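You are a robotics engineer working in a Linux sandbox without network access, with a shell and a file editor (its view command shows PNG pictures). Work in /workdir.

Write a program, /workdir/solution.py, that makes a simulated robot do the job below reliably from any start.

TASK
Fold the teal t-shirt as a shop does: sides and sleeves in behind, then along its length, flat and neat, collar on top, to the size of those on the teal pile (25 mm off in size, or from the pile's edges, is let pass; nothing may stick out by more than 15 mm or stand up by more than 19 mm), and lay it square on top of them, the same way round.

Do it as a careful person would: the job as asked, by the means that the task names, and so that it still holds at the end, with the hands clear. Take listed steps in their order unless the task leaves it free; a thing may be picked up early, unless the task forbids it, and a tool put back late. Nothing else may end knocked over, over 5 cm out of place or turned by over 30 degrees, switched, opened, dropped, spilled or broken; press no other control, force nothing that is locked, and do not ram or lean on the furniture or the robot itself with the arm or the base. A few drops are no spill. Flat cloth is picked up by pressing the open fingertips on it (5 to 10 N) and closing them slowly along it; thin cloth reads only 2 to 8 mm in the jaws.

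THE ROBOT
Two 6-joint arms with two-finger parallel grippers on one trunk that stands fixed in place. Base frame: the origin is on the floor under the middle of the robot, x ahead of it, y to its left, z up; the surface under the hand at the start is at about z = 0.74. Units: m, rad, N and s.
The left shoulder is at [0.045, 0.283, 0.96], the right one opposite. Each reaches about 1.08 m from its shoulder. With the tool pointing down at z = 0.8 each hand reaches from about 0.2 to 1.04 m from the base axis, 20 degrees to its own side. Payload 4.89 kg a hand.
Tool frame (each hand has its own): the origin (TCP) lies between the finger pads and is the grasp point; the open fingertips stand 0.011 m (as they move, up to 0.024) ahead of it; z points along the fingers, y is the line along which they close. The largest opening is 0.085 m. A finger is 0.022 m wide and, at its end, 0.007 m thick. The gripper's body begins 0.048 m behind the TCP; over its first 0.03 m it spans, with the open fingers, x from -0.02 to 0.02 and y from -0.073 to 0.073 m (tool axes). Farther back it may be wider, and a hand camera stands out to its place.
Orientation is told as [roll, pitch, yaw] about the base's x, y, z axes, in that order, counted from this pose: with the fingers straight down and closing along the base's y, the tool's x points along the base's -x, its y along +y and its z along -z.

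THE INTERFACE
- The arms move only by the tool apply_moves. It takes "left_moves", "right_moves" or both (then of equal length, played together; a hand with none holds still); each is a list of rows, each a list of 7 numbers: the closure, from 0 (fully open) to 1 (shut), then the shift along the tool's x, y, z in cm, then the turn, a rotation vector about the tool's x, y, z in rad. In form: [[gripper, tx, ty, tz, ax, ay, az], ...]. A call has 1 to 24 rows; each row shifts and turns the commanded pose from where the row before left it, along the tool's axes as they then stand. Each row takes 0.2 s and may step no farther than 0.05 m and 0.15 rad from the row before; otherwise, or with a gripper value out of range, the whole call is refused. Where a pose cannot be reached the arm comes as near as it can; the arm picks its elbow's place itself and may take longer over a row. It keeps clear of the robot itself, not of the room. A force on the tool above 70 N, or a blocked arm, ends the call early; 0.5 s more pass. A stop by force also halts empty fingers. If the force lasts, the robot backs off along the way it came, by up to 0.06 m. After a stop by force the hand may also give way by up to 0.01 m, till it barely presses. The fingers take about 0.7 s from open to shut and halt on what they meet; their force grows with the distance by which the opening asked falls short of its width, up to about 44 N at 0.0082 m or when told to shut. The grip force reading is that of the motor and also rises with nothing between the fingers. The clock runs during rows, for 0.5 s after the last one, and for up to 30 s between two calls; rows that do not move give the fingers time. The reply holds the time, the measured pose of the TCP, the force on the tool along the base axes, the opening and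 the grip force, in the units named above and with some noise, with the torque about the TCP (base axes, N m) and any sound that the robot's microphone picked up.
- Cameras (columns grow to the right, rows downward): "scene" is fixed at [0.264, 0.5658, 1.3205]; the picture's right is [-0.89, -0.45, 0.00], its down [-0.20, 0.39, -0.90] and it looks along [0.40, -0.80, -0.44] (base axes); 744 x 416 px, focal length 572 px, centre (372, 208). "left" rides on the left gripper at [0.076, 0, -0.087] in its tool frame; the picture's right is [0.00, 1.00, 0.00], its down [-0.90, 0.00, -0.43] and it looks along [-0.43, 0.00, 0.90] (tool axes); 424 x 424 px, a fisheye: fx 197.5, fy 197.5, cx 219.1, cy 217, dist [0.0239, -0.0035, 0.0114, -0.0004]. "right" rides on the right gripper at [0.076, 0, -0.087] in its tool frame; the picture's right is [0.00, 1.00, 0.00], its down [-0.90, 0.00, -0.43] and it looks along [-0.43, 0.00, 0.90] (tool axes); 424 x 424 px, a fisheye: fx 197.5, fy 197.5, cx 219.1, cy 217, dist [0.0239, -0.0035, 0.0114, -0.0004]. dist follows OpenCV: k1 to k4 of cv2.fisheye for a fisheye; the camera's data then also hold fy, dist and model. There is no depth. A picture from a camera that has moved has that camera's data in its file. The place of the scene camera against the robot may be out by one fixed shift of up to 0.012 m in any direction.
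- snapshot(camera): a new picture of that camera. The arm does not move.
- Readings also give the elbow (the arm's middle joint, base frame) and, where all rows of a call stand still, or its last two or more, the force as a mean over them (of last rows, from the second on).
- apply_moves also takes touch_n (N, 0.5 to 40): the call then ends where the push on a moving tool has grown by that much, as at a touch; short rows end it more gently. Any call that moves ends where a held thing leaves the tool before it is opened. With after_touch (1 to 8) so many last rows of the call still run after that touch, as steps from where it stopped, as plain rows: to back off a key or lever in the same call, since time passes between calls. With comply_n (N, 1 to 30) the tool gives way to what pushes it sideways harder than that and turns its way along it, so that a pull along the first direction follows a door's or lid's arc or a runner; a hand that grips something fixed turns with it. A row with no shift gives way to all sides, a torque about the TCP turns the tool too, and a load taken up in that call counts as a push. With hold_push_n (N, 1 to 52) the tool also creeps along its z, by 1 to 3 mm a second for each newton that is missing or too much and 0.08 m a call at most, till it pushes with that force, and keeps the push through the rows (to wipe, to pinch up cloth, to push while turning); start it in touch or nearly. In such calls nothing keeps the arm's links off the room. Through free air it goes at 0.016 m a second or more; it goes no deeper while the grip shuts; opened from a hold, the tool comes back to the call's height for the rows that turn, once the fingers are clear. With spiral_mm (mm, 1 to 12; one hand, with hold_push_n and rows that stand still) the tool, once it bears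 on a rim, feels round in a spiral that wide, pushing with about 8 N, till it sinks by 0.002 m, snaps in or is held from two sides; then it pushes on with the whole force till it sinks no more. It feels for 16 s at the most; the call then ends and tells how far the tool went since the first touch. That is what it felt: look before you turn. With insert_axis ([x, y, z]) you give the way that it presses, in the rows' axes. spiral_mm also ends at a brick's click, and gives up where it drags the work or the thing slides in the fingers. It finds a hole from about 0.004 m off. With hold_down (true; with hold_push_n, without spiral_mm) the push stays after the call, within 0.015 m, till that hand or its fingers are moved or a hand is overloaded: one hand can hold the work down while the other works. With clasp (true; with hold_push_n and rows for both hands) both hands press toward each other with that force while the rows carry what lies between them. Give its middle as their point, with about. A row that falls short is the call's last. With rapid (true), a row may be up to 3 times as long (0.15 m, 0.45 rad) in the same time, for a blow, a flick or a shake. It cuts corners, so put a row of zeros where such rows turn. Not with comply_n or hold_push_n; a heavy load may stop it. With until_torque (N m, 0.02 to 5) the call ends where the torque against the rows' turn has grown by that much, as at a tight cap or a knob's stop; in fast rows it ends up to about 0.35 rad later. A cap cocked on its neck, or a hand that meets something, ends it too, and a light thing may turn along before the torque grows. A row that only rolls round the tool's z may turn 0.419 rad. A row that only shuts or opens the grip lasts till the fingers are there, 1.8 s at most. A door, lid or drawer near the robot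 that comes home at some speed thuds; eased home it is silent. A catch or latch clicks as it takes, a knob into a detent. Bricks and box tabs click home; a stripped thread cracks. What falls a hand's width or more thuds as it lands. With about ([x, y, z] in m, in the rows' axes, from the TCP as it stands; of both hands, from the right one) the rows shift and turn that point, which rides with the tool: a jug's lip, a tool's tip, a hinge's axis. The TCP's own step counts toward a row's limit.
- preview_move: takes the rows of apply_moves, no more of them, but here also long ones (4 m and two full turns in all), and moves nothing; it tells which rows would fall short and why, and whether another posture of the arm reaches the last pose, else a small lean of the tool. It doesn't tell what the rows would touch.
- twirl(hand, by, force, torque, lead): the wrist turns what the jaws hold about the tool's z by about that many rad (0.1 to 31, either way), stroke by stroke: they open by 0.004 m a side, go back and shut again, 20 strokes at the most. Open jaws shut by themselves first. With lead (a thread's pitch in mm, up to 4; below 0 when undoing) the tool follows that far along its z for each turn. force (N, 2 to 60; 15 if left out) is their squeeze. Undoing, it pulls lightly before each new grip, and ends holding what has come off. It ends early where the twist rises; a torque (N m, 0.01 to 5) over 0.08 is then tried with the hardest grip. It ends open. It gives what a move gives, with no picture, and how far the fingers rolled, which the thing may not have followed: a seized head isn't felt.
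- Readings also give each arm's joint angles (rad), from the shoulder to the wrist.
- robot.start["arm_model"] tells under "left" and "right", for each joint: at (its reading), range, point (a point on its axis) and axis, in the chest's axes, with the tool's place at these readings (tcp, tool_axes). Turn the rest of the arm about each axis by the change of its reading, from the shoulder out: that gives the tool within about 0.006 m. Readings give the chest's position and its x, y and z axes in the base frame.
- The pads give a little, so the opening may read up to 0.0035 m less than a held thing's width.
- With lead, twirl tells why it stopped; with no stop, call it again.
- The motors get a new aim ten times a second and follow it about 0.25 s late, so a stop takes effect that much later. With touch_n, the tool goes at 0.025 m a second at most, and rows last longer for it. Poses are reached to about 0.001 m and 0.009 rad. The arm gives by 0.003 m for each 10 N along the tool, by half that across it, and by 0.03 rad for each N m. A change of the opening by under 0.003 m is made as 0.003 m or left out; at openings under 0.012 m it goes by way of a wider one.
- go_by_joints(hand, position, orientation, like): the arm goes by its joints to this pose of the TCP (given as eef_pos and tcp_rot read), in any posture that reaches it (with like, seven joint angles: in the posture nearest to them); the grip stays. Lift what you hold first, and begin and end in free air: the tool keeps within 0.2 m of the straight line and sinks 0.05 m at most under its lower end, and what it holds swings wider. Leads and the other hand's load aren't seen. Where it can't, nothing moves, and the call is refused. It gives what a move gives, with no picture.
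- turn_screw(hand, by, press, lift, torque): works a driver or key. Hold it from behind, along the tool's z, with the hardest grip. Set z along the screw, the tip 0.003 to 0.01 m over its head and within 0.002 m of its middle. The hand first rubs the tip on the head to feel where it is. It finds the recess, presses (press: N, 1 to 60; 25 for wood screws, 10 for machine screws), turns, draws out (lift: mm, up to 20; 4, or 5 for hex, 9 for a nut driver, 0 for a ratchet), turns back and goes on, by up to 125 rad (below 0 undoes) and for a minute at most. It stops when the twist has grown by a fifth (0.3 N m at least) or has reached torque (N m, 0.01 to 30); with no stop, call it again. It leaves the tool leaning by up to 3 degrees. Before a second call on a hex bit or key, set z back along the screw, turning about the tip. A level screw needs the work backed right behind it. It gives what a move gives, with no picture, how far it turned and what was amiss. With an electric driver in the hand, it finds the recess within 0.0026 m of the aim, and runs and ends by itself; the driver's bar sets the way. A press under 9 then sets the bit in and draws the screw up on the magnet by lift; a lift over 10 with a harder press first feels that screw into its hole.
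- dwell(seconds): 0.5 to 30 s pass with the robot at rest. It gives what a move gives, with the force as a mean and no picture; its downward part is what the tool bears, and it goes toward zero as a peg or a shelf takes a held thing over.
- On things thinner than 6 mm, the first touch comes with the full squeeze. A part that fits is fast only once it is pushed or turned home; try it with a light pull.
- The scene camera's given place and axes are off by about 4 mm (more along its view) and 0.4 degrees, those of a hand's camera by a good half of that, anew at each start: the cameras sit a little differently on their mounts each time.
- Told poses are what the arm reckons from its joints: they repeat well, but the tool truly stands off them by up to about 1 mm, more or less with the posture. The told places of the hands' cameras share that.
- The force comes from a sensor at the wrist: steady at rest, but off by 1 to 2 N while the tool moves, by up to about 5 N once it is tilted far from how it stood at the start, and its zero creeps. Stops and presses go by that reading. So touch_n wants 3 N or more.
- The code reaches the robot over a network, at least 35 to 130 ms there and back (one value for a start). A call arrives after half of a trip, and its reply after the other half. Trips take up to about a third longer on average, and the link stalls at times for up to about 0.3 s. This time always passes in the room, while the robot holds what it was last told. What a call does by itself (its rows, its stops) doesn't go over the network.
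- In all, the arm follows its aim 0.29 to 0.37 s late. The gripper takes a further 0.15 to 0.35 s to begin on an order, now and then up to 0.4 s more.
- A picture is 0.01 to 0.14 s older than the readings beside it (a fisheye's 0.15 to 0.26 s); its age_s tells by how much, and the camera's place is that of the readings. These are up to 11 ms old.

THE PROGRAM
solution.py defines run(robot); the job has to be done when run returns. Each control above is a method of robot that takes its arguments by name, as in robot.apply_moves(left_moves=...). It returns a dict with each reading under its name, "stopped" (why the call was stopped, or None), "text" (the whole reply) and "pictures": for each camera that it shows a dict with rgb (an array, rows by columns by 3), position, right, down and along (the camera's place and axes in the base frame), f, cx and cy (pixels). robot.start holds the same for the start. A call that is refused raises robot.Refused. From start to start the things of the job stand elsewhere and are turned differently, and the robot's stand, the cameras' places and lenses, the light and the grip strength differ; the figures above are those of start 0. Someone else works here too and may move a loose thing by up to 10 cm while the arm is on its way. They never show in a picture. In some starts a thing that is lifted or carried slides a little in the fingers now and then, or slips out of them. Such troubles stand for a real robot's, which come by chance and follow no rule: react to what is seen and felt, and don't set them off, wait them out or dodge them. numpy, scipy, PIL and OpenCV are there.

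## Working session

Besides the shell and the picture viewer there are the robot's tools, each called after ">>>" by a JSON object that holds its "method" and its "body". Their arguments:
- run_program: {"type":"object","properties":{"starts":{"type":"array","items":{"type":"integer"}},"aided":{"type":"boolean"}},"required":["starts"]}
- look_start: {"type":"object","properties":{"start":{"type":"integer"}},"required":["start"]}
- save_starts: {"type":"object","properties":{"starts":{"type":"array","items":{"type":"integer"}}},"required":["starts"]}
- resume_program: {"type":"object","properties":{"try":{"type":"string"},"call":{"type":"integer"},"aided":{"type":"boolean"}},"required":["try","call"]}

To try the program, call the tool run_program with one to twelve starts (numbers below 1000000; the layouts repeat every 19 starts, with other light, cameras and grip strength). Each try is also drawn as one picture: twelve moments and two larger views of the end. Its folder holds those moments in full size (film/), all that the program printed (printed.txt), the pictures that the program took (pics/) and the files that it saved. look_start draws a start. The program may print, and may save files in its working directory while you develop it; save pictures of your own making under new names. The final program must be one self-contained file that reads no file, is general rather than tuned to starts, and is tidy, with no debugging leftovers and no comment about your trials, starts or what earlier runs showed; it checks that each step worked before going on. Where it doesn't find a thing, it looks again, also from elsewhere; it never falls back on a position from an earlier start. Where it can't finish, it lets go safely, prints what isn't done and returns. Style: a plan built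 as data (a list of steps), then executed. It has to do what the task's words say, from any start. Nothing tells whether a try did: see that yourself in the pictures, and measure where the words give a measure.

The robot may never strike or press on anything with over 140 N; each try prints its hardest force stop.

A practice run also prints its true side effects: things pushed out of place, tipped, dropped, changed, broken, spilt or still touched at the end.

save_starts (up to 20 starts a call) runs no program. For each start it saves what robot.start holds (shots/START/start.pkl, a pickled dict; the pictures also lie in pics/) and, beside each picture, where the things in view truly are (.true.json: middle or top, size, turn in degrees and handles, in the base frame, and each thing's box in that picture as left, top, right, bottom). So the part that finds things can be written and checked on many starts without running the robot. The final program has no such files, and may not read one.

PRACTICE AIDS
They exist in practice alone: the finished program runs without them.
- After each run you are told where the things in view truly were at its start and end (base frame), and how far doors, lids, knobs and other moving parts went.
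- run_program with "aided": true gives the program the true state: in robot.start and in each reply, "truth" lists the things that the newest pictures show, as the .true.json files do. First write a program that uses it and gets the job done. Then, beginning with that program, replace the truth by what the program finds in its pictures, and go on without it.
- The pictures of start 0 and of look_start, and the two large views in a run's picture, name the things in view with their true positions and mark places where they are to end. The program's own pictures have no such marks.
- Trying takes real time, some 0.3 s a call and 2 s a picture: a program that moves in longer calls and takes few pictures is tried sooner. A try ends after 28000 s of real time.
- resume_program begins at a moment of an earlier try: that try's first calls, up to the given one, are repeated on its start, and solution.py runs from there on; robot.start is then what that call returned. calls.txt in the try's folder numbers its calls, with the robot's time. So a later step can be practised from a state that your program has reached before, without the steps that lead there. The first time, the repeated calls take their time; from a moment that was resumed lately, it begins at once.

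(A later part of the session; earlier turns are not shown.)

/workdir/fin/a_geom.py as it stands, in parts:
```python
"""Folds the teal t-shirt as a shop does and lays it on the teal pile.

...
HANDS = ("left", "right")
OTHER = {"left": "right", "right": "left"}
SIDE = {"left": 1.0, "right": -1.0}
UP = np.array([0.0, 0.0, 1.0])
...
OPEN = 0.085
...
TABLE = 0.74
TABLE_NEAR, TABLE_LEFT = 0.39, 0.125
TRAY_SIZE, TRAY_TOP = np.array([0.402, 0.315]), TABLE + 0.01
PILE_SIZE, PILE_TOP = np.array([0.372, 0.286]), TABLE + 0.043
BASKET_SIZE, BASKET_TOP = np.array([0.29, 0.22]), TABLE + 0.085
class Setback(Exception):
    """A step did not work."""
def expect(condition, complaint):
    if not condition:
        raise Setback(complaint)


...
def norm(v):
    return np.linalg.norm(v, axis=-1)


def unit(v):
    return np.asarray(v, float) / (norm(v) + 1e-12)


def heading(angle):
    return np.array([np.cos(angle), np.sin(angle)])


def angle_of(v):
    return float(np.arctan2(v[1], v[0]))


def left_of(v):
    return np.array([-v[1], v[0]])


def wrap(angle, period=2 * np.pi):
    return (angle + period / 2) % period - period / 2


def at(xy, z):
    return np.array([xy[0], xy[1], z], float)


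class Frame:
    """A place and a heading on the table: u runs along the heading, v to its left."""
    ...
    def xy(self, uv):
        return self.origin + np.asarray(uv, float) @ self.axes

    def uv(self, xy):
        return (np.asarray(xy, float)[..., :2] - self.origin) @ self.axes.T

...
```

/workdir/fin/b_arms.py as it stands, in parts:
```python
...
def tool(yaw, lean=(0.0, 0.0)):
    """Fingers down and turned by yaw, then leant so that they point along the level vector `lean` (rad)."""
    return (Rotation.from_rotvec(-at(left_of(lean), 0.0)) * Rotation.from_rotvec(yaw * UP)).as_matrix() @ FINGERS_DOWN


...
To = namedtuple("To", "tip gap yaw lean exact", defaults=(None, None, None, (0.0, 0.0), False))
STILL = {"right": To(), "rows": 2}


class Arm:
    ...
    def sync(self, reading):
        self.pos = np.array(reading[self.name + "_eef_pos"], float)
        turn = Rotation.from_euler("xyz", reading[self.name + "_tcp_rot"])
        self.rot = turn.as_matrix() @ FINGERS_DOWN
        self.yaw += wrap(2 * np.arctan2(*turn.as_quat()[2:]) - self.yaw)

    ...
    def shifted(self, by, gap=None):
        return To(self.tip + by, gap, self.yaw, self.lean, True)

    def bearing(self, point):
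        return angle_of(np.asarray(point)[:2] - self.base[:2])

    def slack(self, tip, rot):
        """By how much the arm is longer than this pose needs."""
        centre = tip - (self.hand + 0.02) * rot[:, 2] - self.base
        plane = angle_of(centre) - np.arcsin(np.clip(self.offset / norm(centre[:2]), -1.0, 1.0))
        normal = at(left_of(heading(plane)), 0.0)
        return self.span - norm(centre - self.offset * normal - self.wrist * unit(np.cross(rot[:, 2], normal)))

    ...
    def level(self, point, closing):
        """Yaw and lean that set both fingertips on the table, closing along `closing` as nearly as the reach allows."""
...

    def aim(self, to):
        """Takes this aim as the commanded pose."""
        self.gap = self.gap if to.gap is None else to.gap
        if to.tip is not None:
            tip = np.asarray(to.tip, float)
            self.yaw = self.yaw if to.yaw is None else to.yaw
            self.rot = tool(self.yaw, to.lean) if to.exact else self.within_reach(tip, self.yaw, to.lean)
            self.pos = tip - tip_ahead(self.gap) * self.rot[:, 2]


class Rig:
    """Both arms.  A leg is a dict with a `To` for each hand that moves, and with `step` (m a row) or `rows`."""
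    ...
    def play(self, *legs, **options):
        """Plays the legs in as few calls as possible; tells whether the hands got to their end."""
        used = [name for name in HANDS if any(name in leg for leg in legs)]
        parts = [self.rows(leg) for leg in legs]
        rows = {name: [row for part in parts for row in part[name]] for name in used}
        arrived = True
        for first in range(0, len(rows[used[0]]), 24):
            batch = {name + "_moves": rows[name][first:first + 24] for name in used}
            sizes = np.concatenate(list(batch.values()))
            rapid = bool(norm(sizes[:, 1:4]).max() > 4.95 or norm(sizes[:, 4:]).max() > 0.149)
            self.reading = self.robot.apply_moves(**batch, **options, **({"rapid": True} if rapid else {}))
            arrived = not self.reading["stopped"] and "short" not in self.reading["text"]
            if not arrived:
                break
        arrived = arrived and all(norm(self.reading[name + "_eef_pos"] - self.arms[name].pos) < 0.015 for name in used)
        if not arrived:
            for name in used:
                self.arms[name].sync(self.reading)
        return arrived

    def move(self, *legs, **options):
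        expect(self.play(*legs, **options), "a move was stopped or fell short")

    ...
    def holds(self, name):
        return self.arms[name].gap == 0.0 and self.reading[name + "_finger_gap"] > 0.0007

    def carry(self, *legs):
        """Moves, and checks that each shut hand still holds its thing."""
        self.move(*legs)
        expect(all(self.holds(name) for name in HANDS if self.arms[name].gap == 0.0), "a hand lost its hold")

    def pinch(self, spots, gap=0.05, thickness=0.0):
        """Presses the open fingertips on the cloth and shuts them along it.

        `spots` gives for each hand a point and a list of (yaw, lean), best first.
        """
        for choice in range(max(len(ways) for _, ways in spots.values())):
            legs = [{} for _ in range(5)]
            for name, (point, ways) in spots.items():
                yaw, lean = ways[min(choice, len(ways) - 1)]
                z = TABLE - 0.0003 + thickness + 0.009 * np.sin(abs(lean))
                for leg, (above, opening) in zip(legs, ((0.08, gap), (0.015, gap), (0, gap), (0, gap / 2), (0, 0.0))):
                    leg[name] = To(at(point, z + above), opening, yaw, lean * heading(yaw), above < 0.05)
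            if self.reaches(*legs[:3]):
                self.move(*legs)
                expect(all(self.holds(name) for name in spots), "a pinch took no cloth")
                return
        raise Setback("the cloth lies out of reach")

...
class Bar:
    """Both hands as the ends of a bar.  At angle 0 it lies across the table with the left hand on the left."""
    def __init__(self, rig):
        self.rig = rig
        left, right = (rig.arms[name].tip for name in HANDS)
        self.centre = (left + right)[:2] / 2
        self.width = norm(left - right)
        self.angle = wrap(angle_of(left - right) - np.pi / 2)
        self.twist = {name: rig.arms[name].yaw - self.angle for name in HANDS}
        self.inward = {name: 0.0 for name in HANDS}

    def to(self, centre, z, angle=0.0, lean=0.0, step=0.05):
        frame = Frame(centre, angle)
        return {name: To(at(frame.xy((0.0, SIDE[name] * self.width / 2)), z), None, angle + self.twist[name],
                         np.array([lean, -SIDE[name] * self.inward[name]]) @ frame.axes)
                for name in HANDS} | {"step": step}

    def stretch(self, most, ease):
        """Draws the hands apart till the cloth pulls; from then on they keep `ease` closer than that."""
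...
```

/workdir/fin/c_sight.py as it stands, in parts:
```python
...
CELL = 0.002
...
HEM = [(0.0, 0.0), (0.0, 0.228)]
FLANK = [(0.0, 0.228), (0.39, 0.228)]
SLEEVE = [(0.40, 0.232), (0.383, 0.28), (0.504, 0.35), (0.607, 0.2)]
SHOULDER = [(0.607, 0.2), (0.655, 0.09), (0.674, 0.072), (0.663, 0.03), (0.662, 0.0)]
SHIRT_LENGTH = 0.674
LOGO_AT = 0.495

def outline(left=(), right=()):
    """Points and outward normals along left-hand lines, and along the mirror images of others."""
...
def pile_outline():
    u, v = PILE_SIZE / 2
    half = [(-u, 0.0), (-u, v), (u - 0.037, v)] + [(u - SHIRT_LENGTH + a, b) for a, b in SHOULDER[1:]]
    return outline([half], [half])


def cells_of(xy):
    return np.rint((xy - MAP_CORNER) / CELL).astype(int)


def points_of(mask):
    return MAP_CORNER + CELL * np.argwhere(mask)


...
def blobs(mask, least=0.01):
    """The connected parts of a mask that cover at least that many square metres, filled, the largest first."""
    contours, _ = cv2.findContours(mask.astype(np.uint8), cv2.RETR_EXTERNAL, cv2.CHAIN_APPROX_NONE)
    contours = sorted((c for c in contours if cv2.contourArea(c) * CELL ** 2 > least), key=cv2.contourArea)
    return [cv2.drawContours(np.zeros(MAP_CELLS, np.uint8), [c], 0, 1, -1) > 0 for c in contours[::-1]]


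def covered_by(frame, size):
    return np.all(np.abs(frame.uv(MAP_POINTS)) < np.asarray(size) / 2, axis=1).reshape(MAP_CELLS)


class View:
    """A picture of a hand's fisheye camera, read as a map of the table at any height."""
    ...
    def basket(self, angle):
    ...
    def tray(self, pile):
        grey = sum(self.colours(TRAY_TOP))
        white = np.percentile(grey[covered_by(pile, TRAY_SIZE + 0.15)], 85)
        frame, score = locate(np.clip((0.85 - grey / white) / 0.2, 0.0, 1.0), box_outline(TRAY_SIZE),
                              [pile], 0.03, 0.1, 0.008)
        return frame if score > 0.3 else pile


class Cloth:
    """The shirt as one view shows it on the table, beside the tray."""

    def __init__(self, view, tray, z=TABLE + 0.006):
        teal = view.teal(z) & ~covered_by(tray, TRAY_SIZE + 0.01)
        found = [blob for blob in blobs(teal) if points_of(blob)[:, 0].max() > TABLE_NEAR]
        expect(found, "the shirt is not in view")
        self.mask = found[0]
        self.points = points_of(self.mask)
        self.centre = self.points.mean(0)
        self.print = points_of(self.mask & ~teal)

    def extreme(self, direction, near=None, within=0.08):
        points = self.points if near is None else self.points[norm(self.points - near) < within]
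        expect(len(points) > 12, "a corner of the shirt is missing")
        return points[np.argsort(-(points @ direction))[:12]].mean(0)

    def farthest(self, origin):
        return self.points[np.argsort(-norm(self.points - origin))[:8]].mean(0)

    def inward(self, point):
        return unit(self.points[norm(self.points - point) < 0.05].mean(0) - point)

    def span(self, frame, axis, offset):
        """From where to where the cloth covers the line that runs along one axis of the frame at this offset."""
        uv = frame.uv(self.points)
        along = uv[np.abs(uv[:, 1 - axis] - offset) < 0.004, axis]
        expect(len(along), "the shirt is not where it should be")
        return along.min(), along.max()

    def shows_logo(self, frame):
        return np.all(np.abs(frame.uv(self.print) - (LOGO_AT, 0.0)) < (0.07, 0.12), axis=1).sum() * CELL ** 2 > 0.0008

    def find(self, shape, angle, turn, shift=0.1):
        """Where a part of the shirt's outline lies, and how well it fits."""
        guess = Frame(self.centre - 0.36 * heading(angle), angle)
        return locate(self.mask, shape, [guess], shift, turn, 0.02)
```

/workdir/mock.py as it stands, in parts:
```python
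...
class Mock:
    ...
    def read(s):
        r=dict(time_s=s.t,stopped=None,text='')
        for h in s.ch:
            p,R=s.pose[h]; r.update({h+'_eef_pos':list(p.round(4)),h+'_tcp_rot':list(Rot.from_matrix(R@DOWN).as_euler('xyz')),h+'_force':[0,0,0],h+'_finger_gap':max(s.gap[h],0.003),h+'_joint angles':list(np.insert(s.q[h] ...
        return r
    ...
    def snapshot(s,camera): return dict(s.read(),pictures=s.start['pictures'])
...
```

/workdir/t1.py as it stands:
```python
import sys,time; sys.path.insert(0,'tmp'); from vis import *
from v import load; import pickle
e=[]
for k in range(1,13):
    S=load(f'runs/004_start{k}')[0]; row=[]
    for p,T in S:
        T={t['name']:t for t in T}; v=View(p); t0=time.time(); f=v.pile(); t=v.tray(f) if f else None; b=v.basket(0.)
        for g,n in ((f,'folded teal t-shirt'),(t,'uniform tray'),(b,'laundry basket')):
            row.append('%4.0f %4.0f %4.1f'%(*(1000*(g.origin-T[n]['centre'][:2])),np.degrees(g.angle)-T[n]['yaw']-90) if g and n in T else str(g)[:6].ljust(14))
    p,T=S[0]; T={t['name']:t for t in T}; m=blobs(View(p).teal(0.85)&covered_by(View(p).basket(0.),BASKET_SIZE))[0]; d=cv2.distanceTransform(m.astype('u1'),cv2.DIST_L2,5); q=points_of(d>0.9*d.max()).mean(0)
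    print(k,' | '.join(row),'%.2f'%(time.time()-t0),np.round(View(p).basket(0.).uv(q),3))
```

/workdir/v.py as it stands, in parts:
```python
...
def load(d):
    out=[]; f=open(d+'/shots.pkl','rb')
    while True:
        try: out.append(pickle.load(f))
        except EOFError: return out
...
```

```bash
cd /workdir; grep -h stretched runs/007*/log.txt runs/010*/log.txt | awk '{printf "%.3f ",$3}'; echo
python3 - <<'E'
import re
p='fin/b_arms.py'; s=open(p).read()
s=s.replace('''            arrived = not self.reading["stopped"] and "short" not in self.reading["text"]
''','''            arrived = not self.reading["stopped"] and "out of reach" not in self.reading["text"]
''')
s=s.replace('''                self.move(*legs)
                expect(all(self.holds(name) for name in spots), "a pinch took no cloth")
''','''                self.play(*legs)
                expect(all(self.holds(name) for name in spots), "a pinch took no cloth")
''')
s=s.replace('''        self.inward = {name: 0.0 for name in HANDS}

    def to(self, centre, z, angle=0.0, lean=0.0, step=0.05):
        frame = Frame(centre, angle)
        return {name: To(at(frame.xy((0.0, SIDE[name] * self.width / 2)), z), None, angle + self.twist[name],
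                         np.array([lean, -SIDE[name] * self.inward[name]]) @ frame.axes)
                for name in HANDS} | {"step": step}
''','''
    def to(self, centre, z, angle=0.0, lean=0.0, aside=0.0, step=0.05):
        """A leg.  Both hands lean ahead by `lean`; `aside` leans the left wrist out of the right arm's way."""
        frame = Frame(centre, angle)
        return {name: To(at(frame.xy((0.0, SIDE[name] * self.width / 2)), z), None, angle + self.twist[name],
                         lean * heading(angle) + (name == "left") * aside * heading(-1.0))
                for name in HANDS} | {"step": step}
''')
s=s.replace('''    def aim(self, to):''','''    def lean_for(self, tip, yaw):
        """The least lean about the closing line with which the fingertips reach this place."""
        sign = np.sign(np.cos(yaw - self.bearing(tip)))
        leans = [lean * sign * heading(yaw) for lean in np.arange(0.0, 0.6, 0.05)]
        return next((lean for lean in leans if self.slack(tip, tool(yaw, lean)) > 0.008), leans[-1])

    def aim(self, to):''')
s=s.replace('''    def pinch(self, spots''','''    def look(self, name, *legs):
        """Plays the legs, comes to rest and takes a picture with that hand's camera."""
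        self.move(*legs, {name: To(), "rows": 2})
        self.reading = self.robot.snapshot(camera=name)
        for arm in self.arms.values():
            arm.sync(self.reading)
        return View(self.reading["pictures"][name])

    def pinch(self, spots''')
s=s.replace('''STILL = {"right": To(), "rows": 2}
''','')
open(p,'w').write(s)
p='fin/c_sight.py'; s=open(p).read()
s=s.replace('LOGO_AT = 0.495','LOGO_AT = 0.463')
s=s.replace('''    def extreme(self, direction, near=None, within=0.08):
        points = self.points if near is None else self.points[norm(self.points - near) < within]
        expect(len(points) > 12, "a corner of the shirt is missing")
        return points[np.argsort(-(points @ direction))[:12]].mean(0)

    def farthest(self, origin):
        return self.points[np.argsort(-norm(self.points - origin))[:8]].mean(0)

    def inward(self, point):
        return unit(self.points[norm(self.points - point) < 0.05].mean(0) - point)
''','''    def corner(self, rank, near=None):
        """The point on the table that ranks highest, and the way from it into the cloth."""
        usable = (self.points[:, 0] > TABLE_NEAR + 0.005) & (self.points[:, 1] < TABLE_LEFT - 0.005)
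        if near is not None:
            usable &= norm(self.points - near) < 0.1
        points = self.points[usable]
        expect(len(points) > 12, "a corner of the shirt is missing")
        point = points[np.argsort(-rank(points))[:12]].mean(0)
        return point, unit(points[norm(points - point) < 0.05].mean(0) - point)
''')
s=s.replace('''    def shows_logo''','''    def edge(self, frame, weights, offsets):
        """The straight line along the frame's u that fits a mix of the right and the left edge, and its misfit."""
        across = np.array([self.span(frame, 1, offset) for offset in offsets]) @ weights
        slope, start = np.polyfit(offsets, across, 1)
        return Frame(frame.xy((0.0, start)), frame.angle + np.arctan(slope)), np.ptp(across - slope * offsets)

    def shows_logo''')
s=s.replace('''    u, v = PILE_SIZE / 2
''','''    u, v = PILE_SIZE / 2 - 0.006
''')
open(p,'w').write(s)
E
cat > fin/d_job.py <<'E'
# ---------------------------------------------------------------- the job

STRIP_WIDTH = 0.265
COLLAR_PART = 0.362
TRAY_ASIDE = Frame((0.515, -0.86), 0.0)
BASKET_GRIP = (-0.05, -0.108)
BASKET_TURNED = Frame((1.018, -0.45), -np.pi / 2)
BASKET_ASIDE = Frame((1.018, -0.78), -np.pi / 2)
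LEFT_AWAY = To((0.5, 0.4, 1.09), OPEN, 0.0)
OVER_TABLE = To((0.68, -0.2, 1.23), OPEN, 0.0, (0.15, 0.0), True)
OVER_STRIP = To((0.86, -0.24, 1.17), OPEN, 0.0)
OTHER_VIEWS = [To((0.62, y, 1.2), OPEN, 0.0) for y in (-0.45, -0.75, -0.1)]

WAY = 1
TAUT = 0.025
DRAG = 0.22
INSET = 0.028
DEEP = 0.001


class Job:
    """The steps of the plan, and what they have seen so far."""

    def __init__(self, robot):
        self.rig = Rig(robot)
        self.left, self.right = (self.rig.arms[name] for name in HANDS)
        self.basket = self.basket_home = self.pile = self.tray = self.tray_home = None
        self.pile_top = PILE_TOP
        self.cloth = self.frame = self.grips = None

    # ------------------------------------------------------------ looking

    def search(self, find, what, first):
        """Looks from the first place and then from others till `find` gets something from the view."""
        for place in [first] + OTHER_VIEWS:
            leg = {"right": place} if self.rig.holds("left") else {"right": place, "left": LEFT_AWAY}
            found = find(self.rig.look("right", leg))
            if found:
                return found
        raise Setback(f"I cannot find the {what}")

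    def find_tray(self, view):
        pile = view.pile(self.pile, self.pile_top - 0.004)
        return pile and (pile, view.tray(pile))

    def see_tray(self):
        above = To(at(self.tray.origin + (0.1, 0.0), 1.12), OPEN, 0.0) if self.tray else OTHER_VIEWS[1]
        self.pile, self.tray = self.search(self.find_tray, "teal pile", above)

    def see_basket(self, place):
        angle = self.basket.angle if self.basket else 0.0
        self.basket = self.search(lambda view: view.basket(angle), "basket", place)

    def see_cloth(self, place=OVER_TABLE):
        self.cloth = self.search(lambda view: view.shirt(self.tray), "shirt", place)
        return self.cloth

    def survey(self):
        self.see_basket(OTHER_VIEWS[0])
        self.see_tray()

    # ------------------------------------------------------------ tray and basket

    def push_tray(self, goal):
        """One push with both open fingertips on the tray's edge, as far toward the goal as they can steer it."""
        miss = self.tray.uv(goal.origin)
        axis = int(np.argmax(np.abs(miss)))
        forward = np.sign(miss[axis]) * self.tray.axes[axis]
        behind, beside, length = TRAY_SIZE[axis] / 2, TRAY_SIZE[1 - axis] / 2, abs(miss[axis])
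        sideways = np.clip((goal.origin - self.tray.origin) @ left_of(forward), -0.3 * length, 0.3 * length)
        turn = np.clip(wrap(goal.angle - self.tray.angle), -1.5 * length, 1.5 * length)
        offset = np.clip(-(behind * sideways + 0.137 ** 2 * turn) / length, 0.06 - beside, beside - 0.06)
        start = Frame(self.tray.origin, angle_of(forward))
        end = Frame(start.xy((length, sideways)), start.angle + turn)
        yaw = start.angle if abs(start.angle) < 2.3 else wrap(start.angle + np.pi)

        def hand(frame, back, z):
            tip, turned = at(frame.xy((-behind - back, offset)), z), yaw + frame.angle - start.angle
            return {"right": To(tip, OPEN, turned, self.right.lean_for(at(tip, TABLE), turned), z < 0.84)}

        if self.tray_home is None:
            pile = self.rig.look("right", hand(start, 0.026, 0.92)).pile(self.pile)
            if pile and not pile.near(self.pile, 0.03, 0.15):
                self.pile, self.tray = pile, pile
                return
            self.tray_home = self.tray
        self.rig.move(hand(start, 0.026, 0.92), hand(start, 0.026, self.pile_top + 0.01) | {"step": 0.07})
        if self.rig.play(hand(start, 0.026, TABLE + 0.003) | {"step": 0.02}, touch_n=6.0):
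            self.rig.play(hand(start, 0.011, TABLE + 0.003), hand(end, 0.011, TABLE + 0.003) | {"step": 0.035})
            self.tray = self.pile = Frame(end.origin, self.tray.angle + turn)
        back = at(-0.012 * heading(end.angle), 0.0)
        self.rig.move({"right": self.right.shifted(back)}, {"right": self.right.shifted(back + 0.15 * UP)})

    def slide_tray(self, goal, tolerance):
        for _ in range(6):
            if np.all(np.abs(goal.uv(self.tray.origin)) < tolerance) and self.tray.near(goal, 1.0, 0.1):
                return
            self.push_tray(goal)
            self.see_tray()
        raise Setback("the tray would not slide to its place")

    def move_basket(self, *way):
        """Takes the basket by a wall and slides it through these frames."""
        def hand(frame, z, gap=None, step=0.09):
            return {"right": To(at(frame.xy(BASKET_GRIP), z), gap, frame.angle), "step": step}

        self.see_basket(hand(self.basket, 0.99, OPEN)["right"])
        self.basket_home = self.basket_home or self.basket
        self.rig.move(hand(self.basket, 0.92, 0.045), hand(self.basket, BASKET_TOP + 0.008))
        self.rig.move(hand(self.basket, BASKET_TOP - 0.015, step=0.02), touch_n=6.0)
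        self.rig.move(hand(self.basket, 0.79), {"right": To(gap=0.0)})
        expect(self.rig.holds("right"), "the hand missed the basket's wall")
        legs = [hand(frame, 0.79) for frame in (self.basket, *way)]
        self.basket = way[-1]
        self.rig.carry(*legs, hand(self.basket, 0.786))
        self.rig.move({"right": To(gap=0.045)}, hand(self.basket, 0.9))
        self.see_basket(hand(self.basket, 0.99, OPEN)["right"])
        expect(self.basket.near(way[-1], 0.03, 0.2), "the basket is not where it should be")

    def clear_tray(self):
        self.slide_tray(TRAY_ASIDE, (0.013, 0.025))

    def clear_basket(self):
        self.move_basket(*([] if self.basket.near(BASKET_ASIDE, 0.2, 0.5) else [BASKET_TURNED]), BASKET_ASIDE)

    def fetch_tray(self):
        self.see_tray()
        nearest = self.cloth.points[:, 0].min() - TRAY_SIZE[0] / 2
        if self.tray.origin[0] > nearest - 0.012:
            self.slide_tray(Frame((nearest - 0.025, self.tray.origin[1]), 0.0), (0.012, 0.05))
        self.slide_tray(Frame((min(nearest - 0.022, 0.54), -0.06), 0.0), (0.03, 0.04))

    def return_tray(self):
        self.slide_tray(self.tray_home, (0.02, 0.02))

    def return_basket(self):
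        self.move_basket(*([BASKET_TURNED] if self.basket.near(BASKET_ASIDE, 0.2, 0.5) else []), self.basket_home)

    # ------------------------------------------------------------ from the heap to the flat shirt

    def lift_heap(self):
        above = To(at(self.basket.xy((0.04, 0.0)), 1.03), OPEN, 0.0)
        for z in (0.845, 0.815, 0.785):
            view = self.rig.look("left", {"left": above, "right": To((0.62, -0.5, 1.1), OPEN, 0.0)})
            self.basket = view.basket(self.basket.angle) or self.basket
            heap = view.teal(0.85) & covered_by(self.basket, BASKET_SIZE - 0.04)
            inside = points_of(cv2.distanceTransform(heap.astype(np.uint8), cv2.DIST_L2, 5) * CELL > 0.025)
            expect(len(inside), "the shirt is not in the basket")
            point = inside[np.argmin(norm(inside - self.basket.xy((-0.043, 0.012))))]
            self.rig.move({"left": To(at(point, 0.95))}, {"left": To(at(point, z)), "step": 0.05},
                          {"left": To(gap=0.0)})
            if self.rig.holds("left"):
                self.rig.carry({"left": To(at(point, 1.08))}, {"left": To((0.56, 0.1, 1.48))})
                return
        raise Setback("the hand took no cloth from the basket")

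    def pinch_corners(self, corners, inset=0.013):
        self.rig.pinch({name: (point + inset * inward, [self.rig.arms[name].level(point, inward)])
                        for name, (point, inward) in corners.items()})

    def trail(self, holder, *legs):
        """Draws the hanging shirt over the table and takes its trailing tip with the other hand."""
        other = OTHER[holder]
        cloth = self.rig.look(other, *legs).shirt(self.tray)
        expect(cloth and self.rig.holds(holder), "the hand lost the shirt")
        hand = self.rig.arms[holder].tip[:2]
        self.pinch_corners({other: cloth.corner(lambda p: norm(p - hand) * ((p[:, 1] - hand[1]) * SIDE[other] > 0.05))})

    def take_tip(self):
        if self.rig.holds("left"):
            self.trail("left", {"left": To((0.6, -0.3, 1.33)), "right": To((0.68, -0.65, 1.09), OPEN, 0.0)},
                       {"left": To((0.6, 0.15, 0.856)), "step": 0.09}, {"right": To((0.68, -0.3, 1.04))})
        else:
            cloth = self.see_cloth()
            self.pinch_corners({"right": cloth.corner(lambda p: p[:, 1] - (norm(p - self.right.base[:2]) > 1.0))})

    def take_opposite_tip(self):
        tip = self.right.tip
        self.rig.move({"left": To(gap=OPEN), "right": To(at(tip, 0.78))})
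        self.trail("right", {"left": To((0.55, 0.35, 1.04), OPEN, 0.0), "right": To(at(tip, 1.08), yaw=0.3)},
                   {"right": To((0.62, -0.08, 1.555))}, {"right": To(), "rows": 2},
                   {"right": To((0.6, -0.6, 1.03)), "step": 0.09}, {"left": To((0.68, -0.02, 1.04))})

    def hold_up(self, centre, z, width, ease):
        """Lifts the shirt with both hands and draws it taut between them."""
        bar = Bar(self.rig)
        bar.width, bar.twist = min(bar.width, width), dict.fromkeys(HANDS, 0.0)
        self.rig.carry({name: To(arm.tip + 0.1 * UP) for name, arm in self.rig.arms.items()},
                       bar.to(centre, z, step=0.13))
        bar.stretch(width + 0.18 - bar.width, ease)
        return bar

    def spread(self, width):
        bar = self.hold_up((0.62, -0.26), 1.34, width, 0.015)
        self.rig.carry(bar.to((0.955, -0.26), 1.32, step=0.13), bar.to((0.44, -0.26), 0.766, step=0.09))
        self.rig.let_go(*HANDS)

    def spread_by_tips(self):
        self.spread(0.62)

    def see_sleeves(self):
        cloth = self.see_cloth()
        fits = {name: cloth.find(outline(**{name: [SLEEVE, SHOULDER], OTHER[name]: [SHOULDER]}), -0.65 * SIDE[name], 0.45)
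                for name in HANDS}
        free = max(HANDS, key=lambda name: fits[name][1])
        frame, score = fits[free]
        expect(score > 0.72, "no sleeve lies free")
        outward = np.array([0.22, SIDE[free]]) @ frame.axes
        self.grips = {free: cloth.corner(lambda p: p @ outward, frame.xy(np.multiply(SLEEVE[2], (1.0, SIDE[free])))),
                      OTHER[free]: cloth.corner(lambda p: p @ (-0.3, -SIDE[free]))}

    def spread_by_sleeves(self):
        self.pinch_corners(self.grips)
        self.spread(0.56)

    def see_hem(self):
        cloth = self.see_cloth()
        lines = [HEM, [HEM[1], (0.25, HEM[1][1])]]
        frame, score = cloth.find(outline(lines, lines), np.pi, 0.4)
        expect(score > 0.62, "the hem does not lie free")
        self.grips = {name: cloth.corner(lambda p: frame.uv(p) @ (-1.0, -SIDE[name]),
                                         frame.xy((0.0, -SIDE[name] * HEM[1][1]))) for name in HANDS}

    def lay_flat(self):
        """Hangs the shirt by its hem in front of the table and draws it up over the edge, which smooths it."""
        self.pinch_corners(self.grips)
        y = -0.19 if WAY > 0 else -0.15
        bar = self.hold_up((0.6, y), 1.42, 0.41, 0.02)
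        self.rig.carry(*(bar.to((x, y), z, step=step) for x, z, step in
                         ((0.34, 1.41, 0.1), (0.35, 1.08, 0.1), (0.6, 0.88, 0.07), (0.93, 0.78, 0.07), (1.025, 0.756, 0.05))))
        self.rig.let_go(*HANDS)

    def see_face(self):
        lines = [HEM, FLANK, SHOULDER]
        self.frame, self.flatness = self.see_cloth().find(outline(lines, lines), np.pi, 0.4)
        expect(self.cloth.shows_logo(self.frame), "the shirt does not lie face up")

    def see_flat(self):
        expect(self.flatness > 0.76, "the shirt does not lie flat")
        self.frame = self.cloth.edge(self.frame, (0.5, 0.5), np.arange(0.08, 0.35, 0.01))[0]

    # ------------------------------------------------------------ folding

    def tuck_first_side(self):
        """Lifts the shirt along a fold, turns it collar to the left and lays it down on the hanging side."""
        v = -WAY * (STRIP_WIDTH / 2 - 0.006)
        hem, shoulder = self.cloth.span(self.frame, 0, v)
        far, near = self.frame.xy((hem + 0.02, v)), self.frame.xy((shoulder - 0.012, v))
        near[0] = max(near[0], TABLE_NEAR + 0.008)
        across = wrap(self.frame.angle - np.pi / 2)
        self.rig.pinch({"right": (far, [self.right.level(far, self.frame.axes[1])]),
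                        "left": (near, [(across, -lean) for lean in (0.3, 0.45, 0.6)])}, gap=0.045)
        bar = Bar(self.rig)
        aside = norm(self.left.lean) + 0.05
        turning = [bar.to(bar.centre, 0.79, bar.angle, aside=aside, step=0.03),
                   bar.to((0.68, min(-0.12, bar.centre[1])), 0.93, 1.42, aside=aside),
                   bar.to((0.66, -0.2), 1.1, 1.1, aside=aside + 0.05)]
        if WAY > 0:
            turning += [bar.to((0.6, -0.22), 1.25, 0.7, aside=0.2), bar.to((0.46, -0.245), 1.27)]
            laying = [bar.to((0.75, -0.245), 0.95), bar.to((0.97, -0.245), 0.79), bar.to((1.01, -0.245), 0.757, step=0.02)]
        else:
            turning += [bar.to((0.7, -0.22), 1.25, 0.7, aside=0.2), bar.to((0.8, -0.24), 1.27, 0.3), bar.to((0.92, -0.245), 1.26)]
            laying = [bar.to((0.66, -0.245), 0.98), bar.to((0.48, -0.245), 0.79, lean=0.3),
                      bar.to((0.45, -0.245), 0.757, lean=0.4, step=0.02)]
        self.rig.carry(*turning, *laying)
        self.rig.let_go(*HANDS)

    def see_first_side(self):
        cloth = self.see_cloth(OVER_STRIP if WAY > 0 else OVER_TABLE)
        along = Frame((0.0, cloth.centre[1]), np.pi / 2)
        self.frame, misfit = cloth.edge(along, (1.0, 0.0) if WAY > 0 else (0.0, 1.0), np.arange(-0.28, 0.21, 0.02))
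        expect(misfit < 0.03, "the first side is not folded straight")

    def tuck_second_side(self):
        """Lifts the other fold over the first, so that the side hangs down, and lays it back on that side."""
        v = WAY * (STRIP_WIDTH - 0.01)
        hem, shoulder = self.cloth.span(self.frame, 0, v)
        angle = self.frame.angle - np.pi / 2
        self.rig.pinch({"left": (self.frame.xy((shoulder - 0.018, v)), [(angle - np.pi / 2, 0.0)]),
                        "right": (self.frame.xy((hem + 0.02, v)), [(angle + np.pi / 2, 0.0)])}, gap=0.045)
        bar = Bar(self.rig)
        line, width, legs = Frame(bar.centre, bar.angle), bar.width, []
        path = [(0.02, 0.78, 0.0, 0.5, 0.03), (0.2, 0.96, 0.0, 1.0, 0.05), (0.215, 0.98, 0.0, 1.0, 0.05), (0.2, 0.96, 0.0, 1.0, 0.05)]
        if WAY > 0:
            path += [(0.02, 0.785, 0.2, 1.0, 0.04), (-0.005, 0.757, 0.35, 0.4, 0.02)]
        else:
            path += [(0.02, 0.785, 0.0, 1.0, 0.04), (bar.centre[0] - 0.97, 0.775, 0.0, 1.0, 0.04), (bar.centre[0] - 1.01, 0.757, 0.0, 0.4, 0.02)]
        for ahead, z, lean, taut, step in path:
            bar.width = width + taut * TAUT
            legs.append(bar.to(line.xy((WAY * ahead, 0.0)), z, line.angle, lean, step=step))
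        self.rig.carry(*legs)
        self.rig.let_go(*HANDS)

    def see_strip(self):
        cloth = self.see_cloth(OVER_STRIP)
        offsets = np.arange(-0.26, 0.25, 0.02)
        self.frame = cloth.edge(Frame(cloth.centre, np.pi / 2), (0.5, 0.5), offsets)[0]
        self.widths = np.array([np.ptp(cloth.span(self.frame, 1, offset)) for offset in offsets])
        expect(np.all(np.abs(self.widths - STRIP_WIDTH) < 0.045), "the sides are not folded to the pile's width")

    def fold_onto_pile(self):
        """Lifts the strip across its length and lays it on the pile, with the lower part under the collar part."""
        u = self.frame.uv(self.cloth.points)[:, 0].max() - COLLAR_PART
        far, near = self.cloth.span(self.frame, 1, u)
        far, near = self.frame.xy((u, far + INSET)), self.frame.xy((u, near - INSET))
        ways = [(-0.15, 0.4), (-0.25, 0.5), (-0.45, 0.55), (-0.65, 0.6), (-0.75, 0.75)]
        self.rig.pinch({"right": (far, [self.right.level(far, self.frame.axes[0])]), "left": (near, ways)},
                       gap=0.055, thickness=DEEP)
        bar = Bar(self.rig)
        bar.width += 0.004
        pile, edge = self.pile, PILE_SIZE[0] / 2
        self.rig.carry(bar.to(bar.centre, 0.8, bar.angle, aside=0.45, step=0.03),
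                       bar.to(bar.centre + (-0.01, 0.02), 1.0, bar.angle - 0.15, aside=0.5),
                       bar.to(bar.centre + (-0.01, 0.06), 1.14, bar.angle - 0.45, aside=0.5),
                       bar.to(pile.xy((edge + 0.16, -0.06)), 1.14, 0.55, aside=0.3),
                       bar.to(pile.xy((edge + max(DRAG, 0.1), 0.0)), 1.14, pile.angle))
        if DRAG > 0.15:
            path = ((0.05, 1.04), (-0.12, 0.94), (-0.27, 0.85))
        else:
            path = ((DRAG, 1.15), (-0.1, 1.02), (-0.27, 0.87))
        self.rig.carry(*(bar.to(pile.xy((edge + ahead, 0.0)), z, pile.angle, step=0.04) for ahead, z in path),
                       bar.to(pile.xy((0.02 - edge, 0.0)), PILE_TOP + 0.022, pile.angle, step=0.025))
        self.rig.let_go(*HANDS)
        self.pile_top = PILE_TOP + 0.025

    def see_result(self):
        self.see_tray()

    # ------------------------------------------------------------ ending

    def let_go(self):
        """Puts down whatever the hands hold, and lifts them clear."""
        rig = self.rig
        high = [name for name in HANDS if rig.holds(name) and rig.arms[name].tip[2] > 0.9]
        rig.play({name: To(gap=0.05) for name in HANDS if name not in high[-1:]})
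        for name in HANDS:
            tip = rig.arms[name].tip
            if name not in high[-1:]:
                rig.play({name: To(at(tip, max(tip[2], 0.93))), "step": 0.05})
        for name in high[-1:]:
            rig.play({OTHER[name]: To((0.5, 0.55 * SIDE[OTHER[name]] - 0.15, 1.15), OPEN, 0.0)})
            rig.play({name: To((0.62, -0.2, 1.5), yaw=0.0)}, {name: To((0.8, -0.2, 1.3))},
                     {name: To((0.55, -0.2, 0.84)), "step": 0.08})
            rig.play({name: To(gap=OPEN)}, {name: To((0.55, -0.2, 1.0))})

    def clear_hands(self):
        self.rig.move({"left": LEFT_AWAY, "right": OTHER_VIEWS[0]})


# ---------------------------------------------------------------- the plan

# A step that fails lets go, unless it is marked to keep its hold, and the plan goes on from `back_to`.
Step = namedtuple("Step", "what do back_to")

PLAN = [
    Step("find the basket and the pile", Job.survey, Job.survey),
    Step("slide the tray aside", Job.clear_tray, Job.survey),
    Step("lift the shirt out of the basket", Job.lift_heap, Job.survey),
    Step("slide the basket aside", Job.clear_basket, Job.clear_basket),
    Step("take a tip of the shirt", Job.take_tip, Job.take_tip),
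    Step("take the opposite tip", Job.take_opposite_tip, Job.take_tip),
    Step("spread the shirt by these tips", Job.spread_by_tips, Job.take_tip),
    Step("find the sleeves", Job.see_sleeves, Job.take_tip),
    Step("spread the shirt by its sleeves", Job.spread_by_sleeves, Job.see_sleeves),
    Step("find the hem", Job.see_hem, Job.take_tip),
    Step("lay the shirt flat", Job.lay_flat, Job.see_hem),
    Step("check that it lies face up", Job.see_face, Job.take_tip),
    Step("check that it lies flat", Job.see_flat, Job.see_hem),
    Step("fold the first side and sleeve in behind", Job.tuck_first_side, Job.see_face),
    Step("check the first side", Job.see_first_side, Job.take_tip),
    Step("fold the second side and sleeve in behind", Job.tuck_second_side, Job.see_first_side),
    Step("check the width", Job.see_strip, Job.take_tip),
    Step("bring the pile near", Job.fetch_tray, Job.fetch_tray),
    Step("fold the shirt along its length onto the pile", Job.fold_onto_pile, Job.see_strip),
    Step("check the shirt on the pile", Job.see_result, Job.see_result),
    Step("put the tray back", Job.return_tray, Job.see_result),
    Step("put the basket back", Job.return_basket, Job.return_basket),
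    Step("take the hands clear", Job.clear_hands, Job.clear_hands),
]
MOST_SETBACKS = 10


def run(robot):
    job = Job(robot)
    order = [step.do for step in PLAN]
    index = setbacks = 0
    while index < len(PLAN):
        step = PLAN[index]
        try:
            step.do(job)
            index += 1
        except (Setback, robot.Refused) as trouble:
            print(f"Could not {step.what}: {trouble}.")
            job.let_go()
            setbacks += 1
            if setbacks > MOST_SETBACKS:
                print("Not done:", "; ".join(step.what for step in PLAN[index:]))
                return
            index = order.index(step.back_to)
E
python3 - <<'E'
p='fin/c_sight.py'; s=open(p).read()
s=s.replace('''

class Cloth:
    """The shirt as one view shows it on the table, beside the tray."""

    def __init__(self, view, tray, z=TABLE + 0.006):
        teal = view.teal(z) & ~covered_by(tray, TRAY_SIZE + 0.01)
        found = [blob for blob in blobs(teal) if points_of(blob)[:, 0].max() > TABLE_NEAR]
        expect(found, "the shirt is not in view")
        self.mask = found[0]
        self.points = points_of(self.mask)
''','''
    def shirt(self, tray):
        teal = self.teal(TABLE + 0.007) & ~covered_by(tray, TRAY_SIZE + 0.02)
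        return next((Cloth(blob, teal) for blob in blobs(teal) if points_of(blob)[:, 0].max() > TABLE_NEAR), None)


class Cloth:
    """The shirt as one view shows it on the table."""

    def __init__(self, mask, teal):
        self.mask = mask
        self.points = points_of(mask)
''').replace('self.print = points_of(self.mask & ~teal)','self.print = points_of(mask & ~teal)').replace('turn, shift=0.1)','turn, shift=0.14)')
open(p,'w').write(s)
E
cat > fin/dev.py <<'E'

# ================================================================ development only
import pickle, time, traceback
T0 = time.time(); DEV = dict(tag='', limit=340)
def log(*a):
    with open('log.txt', 'a') as f: print('[%d]' % (time.time() - T0), *a, file=f)
def rnd(v): return [round(float(x), 3) for x in v]
class Abort(Exception): pass
_play = Rig.play
def play(self, *legs, **options):
    t0 = self.reading['time_s']; ok = _play(self, *legs, **options); r = self.reading
    log('%5.1f dt %.1f' % (r['time_s'], r['time_s'] - t0), *[(h[0], rnd(self.arms[h].tip), r[h + '_force'], r[h + '_finger_gap']) for h in HANDS if any(h in l for l in legs)],
        '' if ok else 'NOT ARRIVED ' + str([l[:150] for l in r['text'].split('\n') if 'reach' in l or 'stopped' in l]))
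    return ok
Rig.play = play
_look = Rig.look
def look(self, name, *legs):
    v = _look(self, name, *legs); r = self.reading; T = {}
    for x in r.get('truth', []):
        if x['name'] not in T or x.get('top_z', 0) > T[x['name']].get('top_z', 0): T[x['name']] = x
    t = T.get('teal t-shirt', {})
    with open('shots.pkl', 'ab') as f: pickle.dump((DEV['tag'], v.picture, T, {h: (a.pos, a.gap) for h, a in self.arms.items()}), f)
    log('  SNAP', DEV['tag'], name, t.get('own_corners'), t.get('neck'), t.get('top_z')); DEV['truth'] = T
    return v
Rig.look = look
_reaches = Rig.reaches
def reaches(self, *legs):
    ok = _reaches(self, *legs)
    if not ok: log('  preview refused')
    return ok
Rig.reaches = reaches
_find = Cloth.find
def find(self, *a, **k):
    f, s = _find(self, *a, **k); log('  fit %.2f' % s, rnd(f.origin), round(f.angle, 2)); return f, s
Cloth.find = find
_edge = Cloth.edge
def edge(self, *a, **k):
    f, s = _edge(self, *a, **k); log('  edge misfit %.3f' % s, rnd(f.origin), round(f.angle, 3)); return f, s
Cloth.edge = edge
def stereo(job, tag, x, y, z):
    keep = DEV['tag']; DEV['tag'] = 'st_' + tag
    for dx, dy in ((-0.03, -0.08), (0.03, 0), (-0.03, 0.08)): job.rig.look('right', dict(right=To((x + dx, y + dy, z), OPEN, 0.), left=LEFT_AWAY))
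    DEV['tag'] = keep
def fr(f): return f and rnd([*f.origin, f.angle])
AFTER = {}
def wrapped(step):
    def do(job):
        DEV['tag'] = step.do.__name__; log('STEP', DEV['tag'], job.rig.reading['time_s'])
        if job.rig.reading['time_s'] - DEV['t0'] > DEV['limit']: raise Abort
        try: step.do(job)
        except Setback as e: log('SETBACK', e); raise
        finally:
            if 'tray' in DEV['tag'] or 'basket' in DEV['tag'] or 'result' in DEV['tag']:
                log('  seen tray', fr(job.tray), 'pile', fr(job.pile), 'basket', fr(job.basket), 'truth', [(k[:6], x['centre'], x.get('yaw')) for k, x in DEV.get('truth', {}).items() if k in ('uniform tray', 'folded teal t-shirt', 'laundry basket')])
            if DEV['tag'] == 'see_strip': log('  widths', rnd(getattr(job, 'widths', [])))
        AFTER.get(step.do.__name__, lambda job: None)(job)
    do.__name__ = step.do.__name__
    return do
_run = run
def run(robot):
    global PLAN, MOST_SETBACKS
    MOST_SETBACKS = 4; DEV['t0'] = robot.start['time_s']
    bx = [t['centre'] for t in robot.start.get('truth', []) if t['name'] == 'laundry basket']
    key = tuple(round(v * 100) for v in robot.start['left_eef_pos'][:2] + robot.start['right_eef_pos'][:2])
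    configure(robot, key)
    table = {s.do: wrapped(s) for s in PLAN}
    PLAN = [Step(s.what, table[s.do], table.get(s.back_to, table[s.do])) for s in PLAN]
    try: _run(robot)
    except Abort: log('ABORT'); print('aborted')
    except Exception: log(traceback.format_exc()); print(traceback.format_exc()[-400:])
STARTS = [(63,22,57,-22),(54,25,57,-33),(56,21,58,-31),(61,29,51,-23),(54,14,66,-36),(54,14,63,-36),(53,17,51,-23),(59,15,65,-28),(54,16,69,-41),(53,17,51,-23),(58,23,63,-32),(62,19,68,-39),(56,25,52,-21),(54,15,53,-19),(58,14,61,-35),(61,18,66,-38),(57,19,61,-21),(62,30,63,-34),(60,28,59,-23)]
def which(key): return int(np.argmin(norm(np.array(STARTS) - key)))
E
cat > fin/x1.py <<'E'
def configure(robot, key):
    k = which(key); v = [dict(WAY=1), dict(WAY=-1), dict(WAY=1, DRAG=0.06, TAUT=0.035), dict(WAY=-1, DRAG=0.06, INSET=0.04), dict(WAY=1, INSET=0.05, TAUT=0.015, STRIP_WIDTH=0.255), dict(WAY=-1, INSET=0.02, DEEP=0.0)][k % 6]
    globals().update(v); log('variant', k, v)
    AFTER['see_strip'] = lambda job: stereo(job, 'strip', 0.84, -0.24, 1.08)
    AFTER['see_result'] = lambda job: stereo(job, 'done', job.pile.origin[0] + 0.06, job.pile.origin[1], 1.08)
E
cat > mk <<'E'
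#!/bin/bash
cd /workdir; cat fin/a_geom.py fin/b_arms.py fin/c_sight.py > tmp/vis.py; cat tmp/vis.py fin/d_job.py > solution.py
[ -n "$1" ] && cat fin/dev.py fin/$1.py >> solution.py
python3 -c "import ast;ast.parse(open('solution.py').read())"
E
chmod +x mk; ./mk x1; python3 t1.py
```

```text
0.671 0.458 0.760 0.678 0.473 0.681 0.632 0.483 0.640 0.634 0.464 0.688 0.360 0.760 0.700 0.440 0.760 0.720 0.385 0.740 0.655 0.520 0.760 0.720 0.455 0.760 0.720 0.446 0.760 0.760 0.720 0.446 
1 <vis.F         | <vis.F         |    0   -5 -0.8 |  -13    0  0.8 |   -2   -5  0.2 | None           0.18 [-0.025 -0.014]
2 <vis.F         | <vis.F         |   -7    0 -0.6 |  -16   -0  0.9 |   -5    4 -0.1 | None           0.17 [-0.014 -0.015]
3 <vis.F         | <vis.F         |   -3   -4  0.0 |  -13   -2  1.9 |   -3   -0 -0.5 | None           0.17 [-0.017 -0.018]
4 <vis.F         | <vis.F         |   -2   -8  0.3 |   -9  -12  0.9 |    1   -9  0.1 | None           0.18 [-0.018 -0.01 ]
5 <vis.F         | <vis.F         |    0   -5  0.7 |  -11    3  1.0 |    1   -1  0.6 | None           0.17 [-0.023 -0.007]
6 <vis.F         | <vis.F         |    5  -11 -0.5 |   -8   -9  1.6 |    2  -11 -0.3 | None           0.18 [-0.027 -0.011]
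7 <vis.F         | <vis.F         |    0   -6 -0.8 |   -9   -8  1.7 |    1    0  0.3 | None           0.16 [-0.018 -0.012]
8 <vis.F         | <vis.F         |   -4   -6 -0.1 |  -12  -11  1.7 |   -2   -5 -0.1 | None           0.18 [-0.024 -0.01 ]
9 <vis.F         | <vis.F         |    1   -8 -0.9 |  -10   -6  2.1 |   -0   -8 -0.3 | None           0.17 [-0.015 -0.018]
10 <vis.F         | <vis.F         |   -2   -7  0.0 |  -11    4  1.4 |    2   -1  0.5 | None           0.19 [-0.022 -0.011]
11 <vis.F         | <vis.F         |   -5    1 -0.1 |  -10   -5  1.0 |    0    1 -0.0 | None           0.17 [-0.022 -0.014]
12 <vis.F         | <vis.F         |    0   -6 -1.0 |  -13   -4  0.8 |   -2   -2 -0.1 | None           0.18 [-0.023 -0.011]
```

```bash
cd /workdir; sed -i 's/bar.stretch(width + 0.18 - bar.width, ease)/bar.stretch(width + 0.13 - bar.width, ease)/; s/self.spread(0.56)/self.spread(0.58)/' fin/d_job.py; ./mk x1
cat > dry.py <<'E'
import sys,os; from mock import *; from v import load
import cv2
def dry(start,**over):
    g={}; exec(open('solution.py').read(),g); G=type('G',(),{})(); G.__dict__=g; r=Mock(start); r.start['truth']=[]
    g['log']=lambda *a:(print(*a) if a[0] in('SETBACK',) or 'Trace' in str(a[0]) else None)
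    conf=g['configure']; g['configure']=lambda *a:(conf(*a),g.update(over),g['DEV'].update(limit=900))
    import json,glob; T={}
    for f in glob.glob(f'runs/004_start{start or 1}/shots.pkl'):
        for p,TT in load(os.path.dirname(f))[0]: T.update({t['name']:t for t in TT})
    F=lambda n:G.Frame(T[n]['centre'],np.radians(T[n]['yaw']+90)); st=dict(tray=F('uniform tray'),basket=F('laundry basket'),job=None)
    old={t:p for t,p,_,_ in load('runs/007_start5') if p['rgb'].shape[1]==424}
    def poly(P): return cv2.fillPoly(np.zeros(G.MAP_CELLS,'u1'),[G.cells_of(np.array(P))[:,::-1].astype('i4')],1)>0
    half=np.array(G.HEM+G.FLANK+G.SLEEVE+G.SHOULDER); whole=np.vstack([half,half[::-1]*[1,-1]])
    init=G.Job.__init__
    def I(s,rb): init(s,rb); st['job']=s
    G.Job.__init__=I
    class Fake(G.View):
        def basket(s,a): return st['job'].basket or st['basket']
        def pile(s,last=None,z=0): return st['job'].pile or st['tray']
        def tray(s,p): return p
        def teal(s,z):
            tag=G.DEV['tag']; W=G.WAY; w=G.STRIP_WIDTH
            if tag=='lift_heap': return G.covered_by(st['basket'],(0.2,0.16))
            m=dict(take_tip='drag1',take_opposite_tip='drag2',see_sleeves='laid0',see_hem='laid1').get(tag)
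            if m: return G.View.teal.__get__(real(old[m]))(z)
            if tag=='see_face': f=G.Frame((1.04,-0.19 if W>0 else -0.15),np.pi); return poly(f.xy(whole))&~G.covered_by(G.Frame(f.xy((0.463,0)),0),(0.02,0.1))
            P=whole.copy(); h=w/2
            if tag=='see_first_side': P[:,1]=np.maximum(P[:,1],-h) if W>0 else np.minimum(P[:,1],h); return poly(G.Frame((1.015-h if W>0 else 0.44+h,-0.565),np.pi/2).xy(P))
            P[:,1]=np.clip(P[:,1],-h,h); return poly(G.Frame((1.015-h,-0.565),np.pi/2).xy(P))
    real=G.View; realteal=real.teal
    Fake.teal.__globals__
    def teal(s,z,f=Fake.teal):
        m=dict(take_tip='drag1',take_opposite_tip='drag2',see_sleeves='laid0',see_hem='laid1').get(G.DEV['tag'])
        return realteal(real(old[m]),z) if m else f(s,z)
    Fake.teal=teal; g['View']=Fake
    am=r.apply_moves
    import io,contextlib
    def A(**k):
        b=io.StringIO()
        with contextlib.redirect_stdout(b): o=am(**k)
        if b.getvalue(): print(G.DEV['tag'],b.getvalue().strip())
        return o
    r.apply_moves=A; os.chdir('tmp'); g['run'](r); os.chdir('..'); os.remove('tmp/shots.pkl'); print('end',r.t)
if __name__=='__main__':
    for k in sys.argv[1:]: print('== start',k); dry(int(k))
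E
time python3 dry.py 6 1
```

```text
== start 6
fold_onto_pile t 131.8  [] 0 near 0.162 (5, ((0.77), (-0.25), (0.84)), ((0.98), (-0.25), (0.84)))
fold_onto_pile t 135.9  [] 0 near 0.161 (5, ((0.76), (-0.21), (0.98)), ((0.97), (-0.25), (0.98)))
end 172.70000000000002
== start 1
tuck_first_side t 93.7  [] 0 near 0.180 (5, ((0.41), (-0.27), (0.84)), ((1.01), (-0.28), (0.84)))
tuck_first_side t 99.2  [] 0 near 0.181 (2, ((0.4), (-0.26), (0.85)), ((1.0), (-0.29), (0.85)))
fold_onto_pile t 142.2  [] 0 near 0.162 (5, ((0.77), (-0.25), (0.84)), ((0.98), (-0.25), (0.84)))
fold_onto_pile t 146.3  [] 0 near 0.161 (5, ((0.76), (-0.21), (0.98)), ((0.97), (-0.25), (0.98)))
end 182.50000000000006
real	0m2.879s
user	0m4.388s
sys	0m0.181s
```

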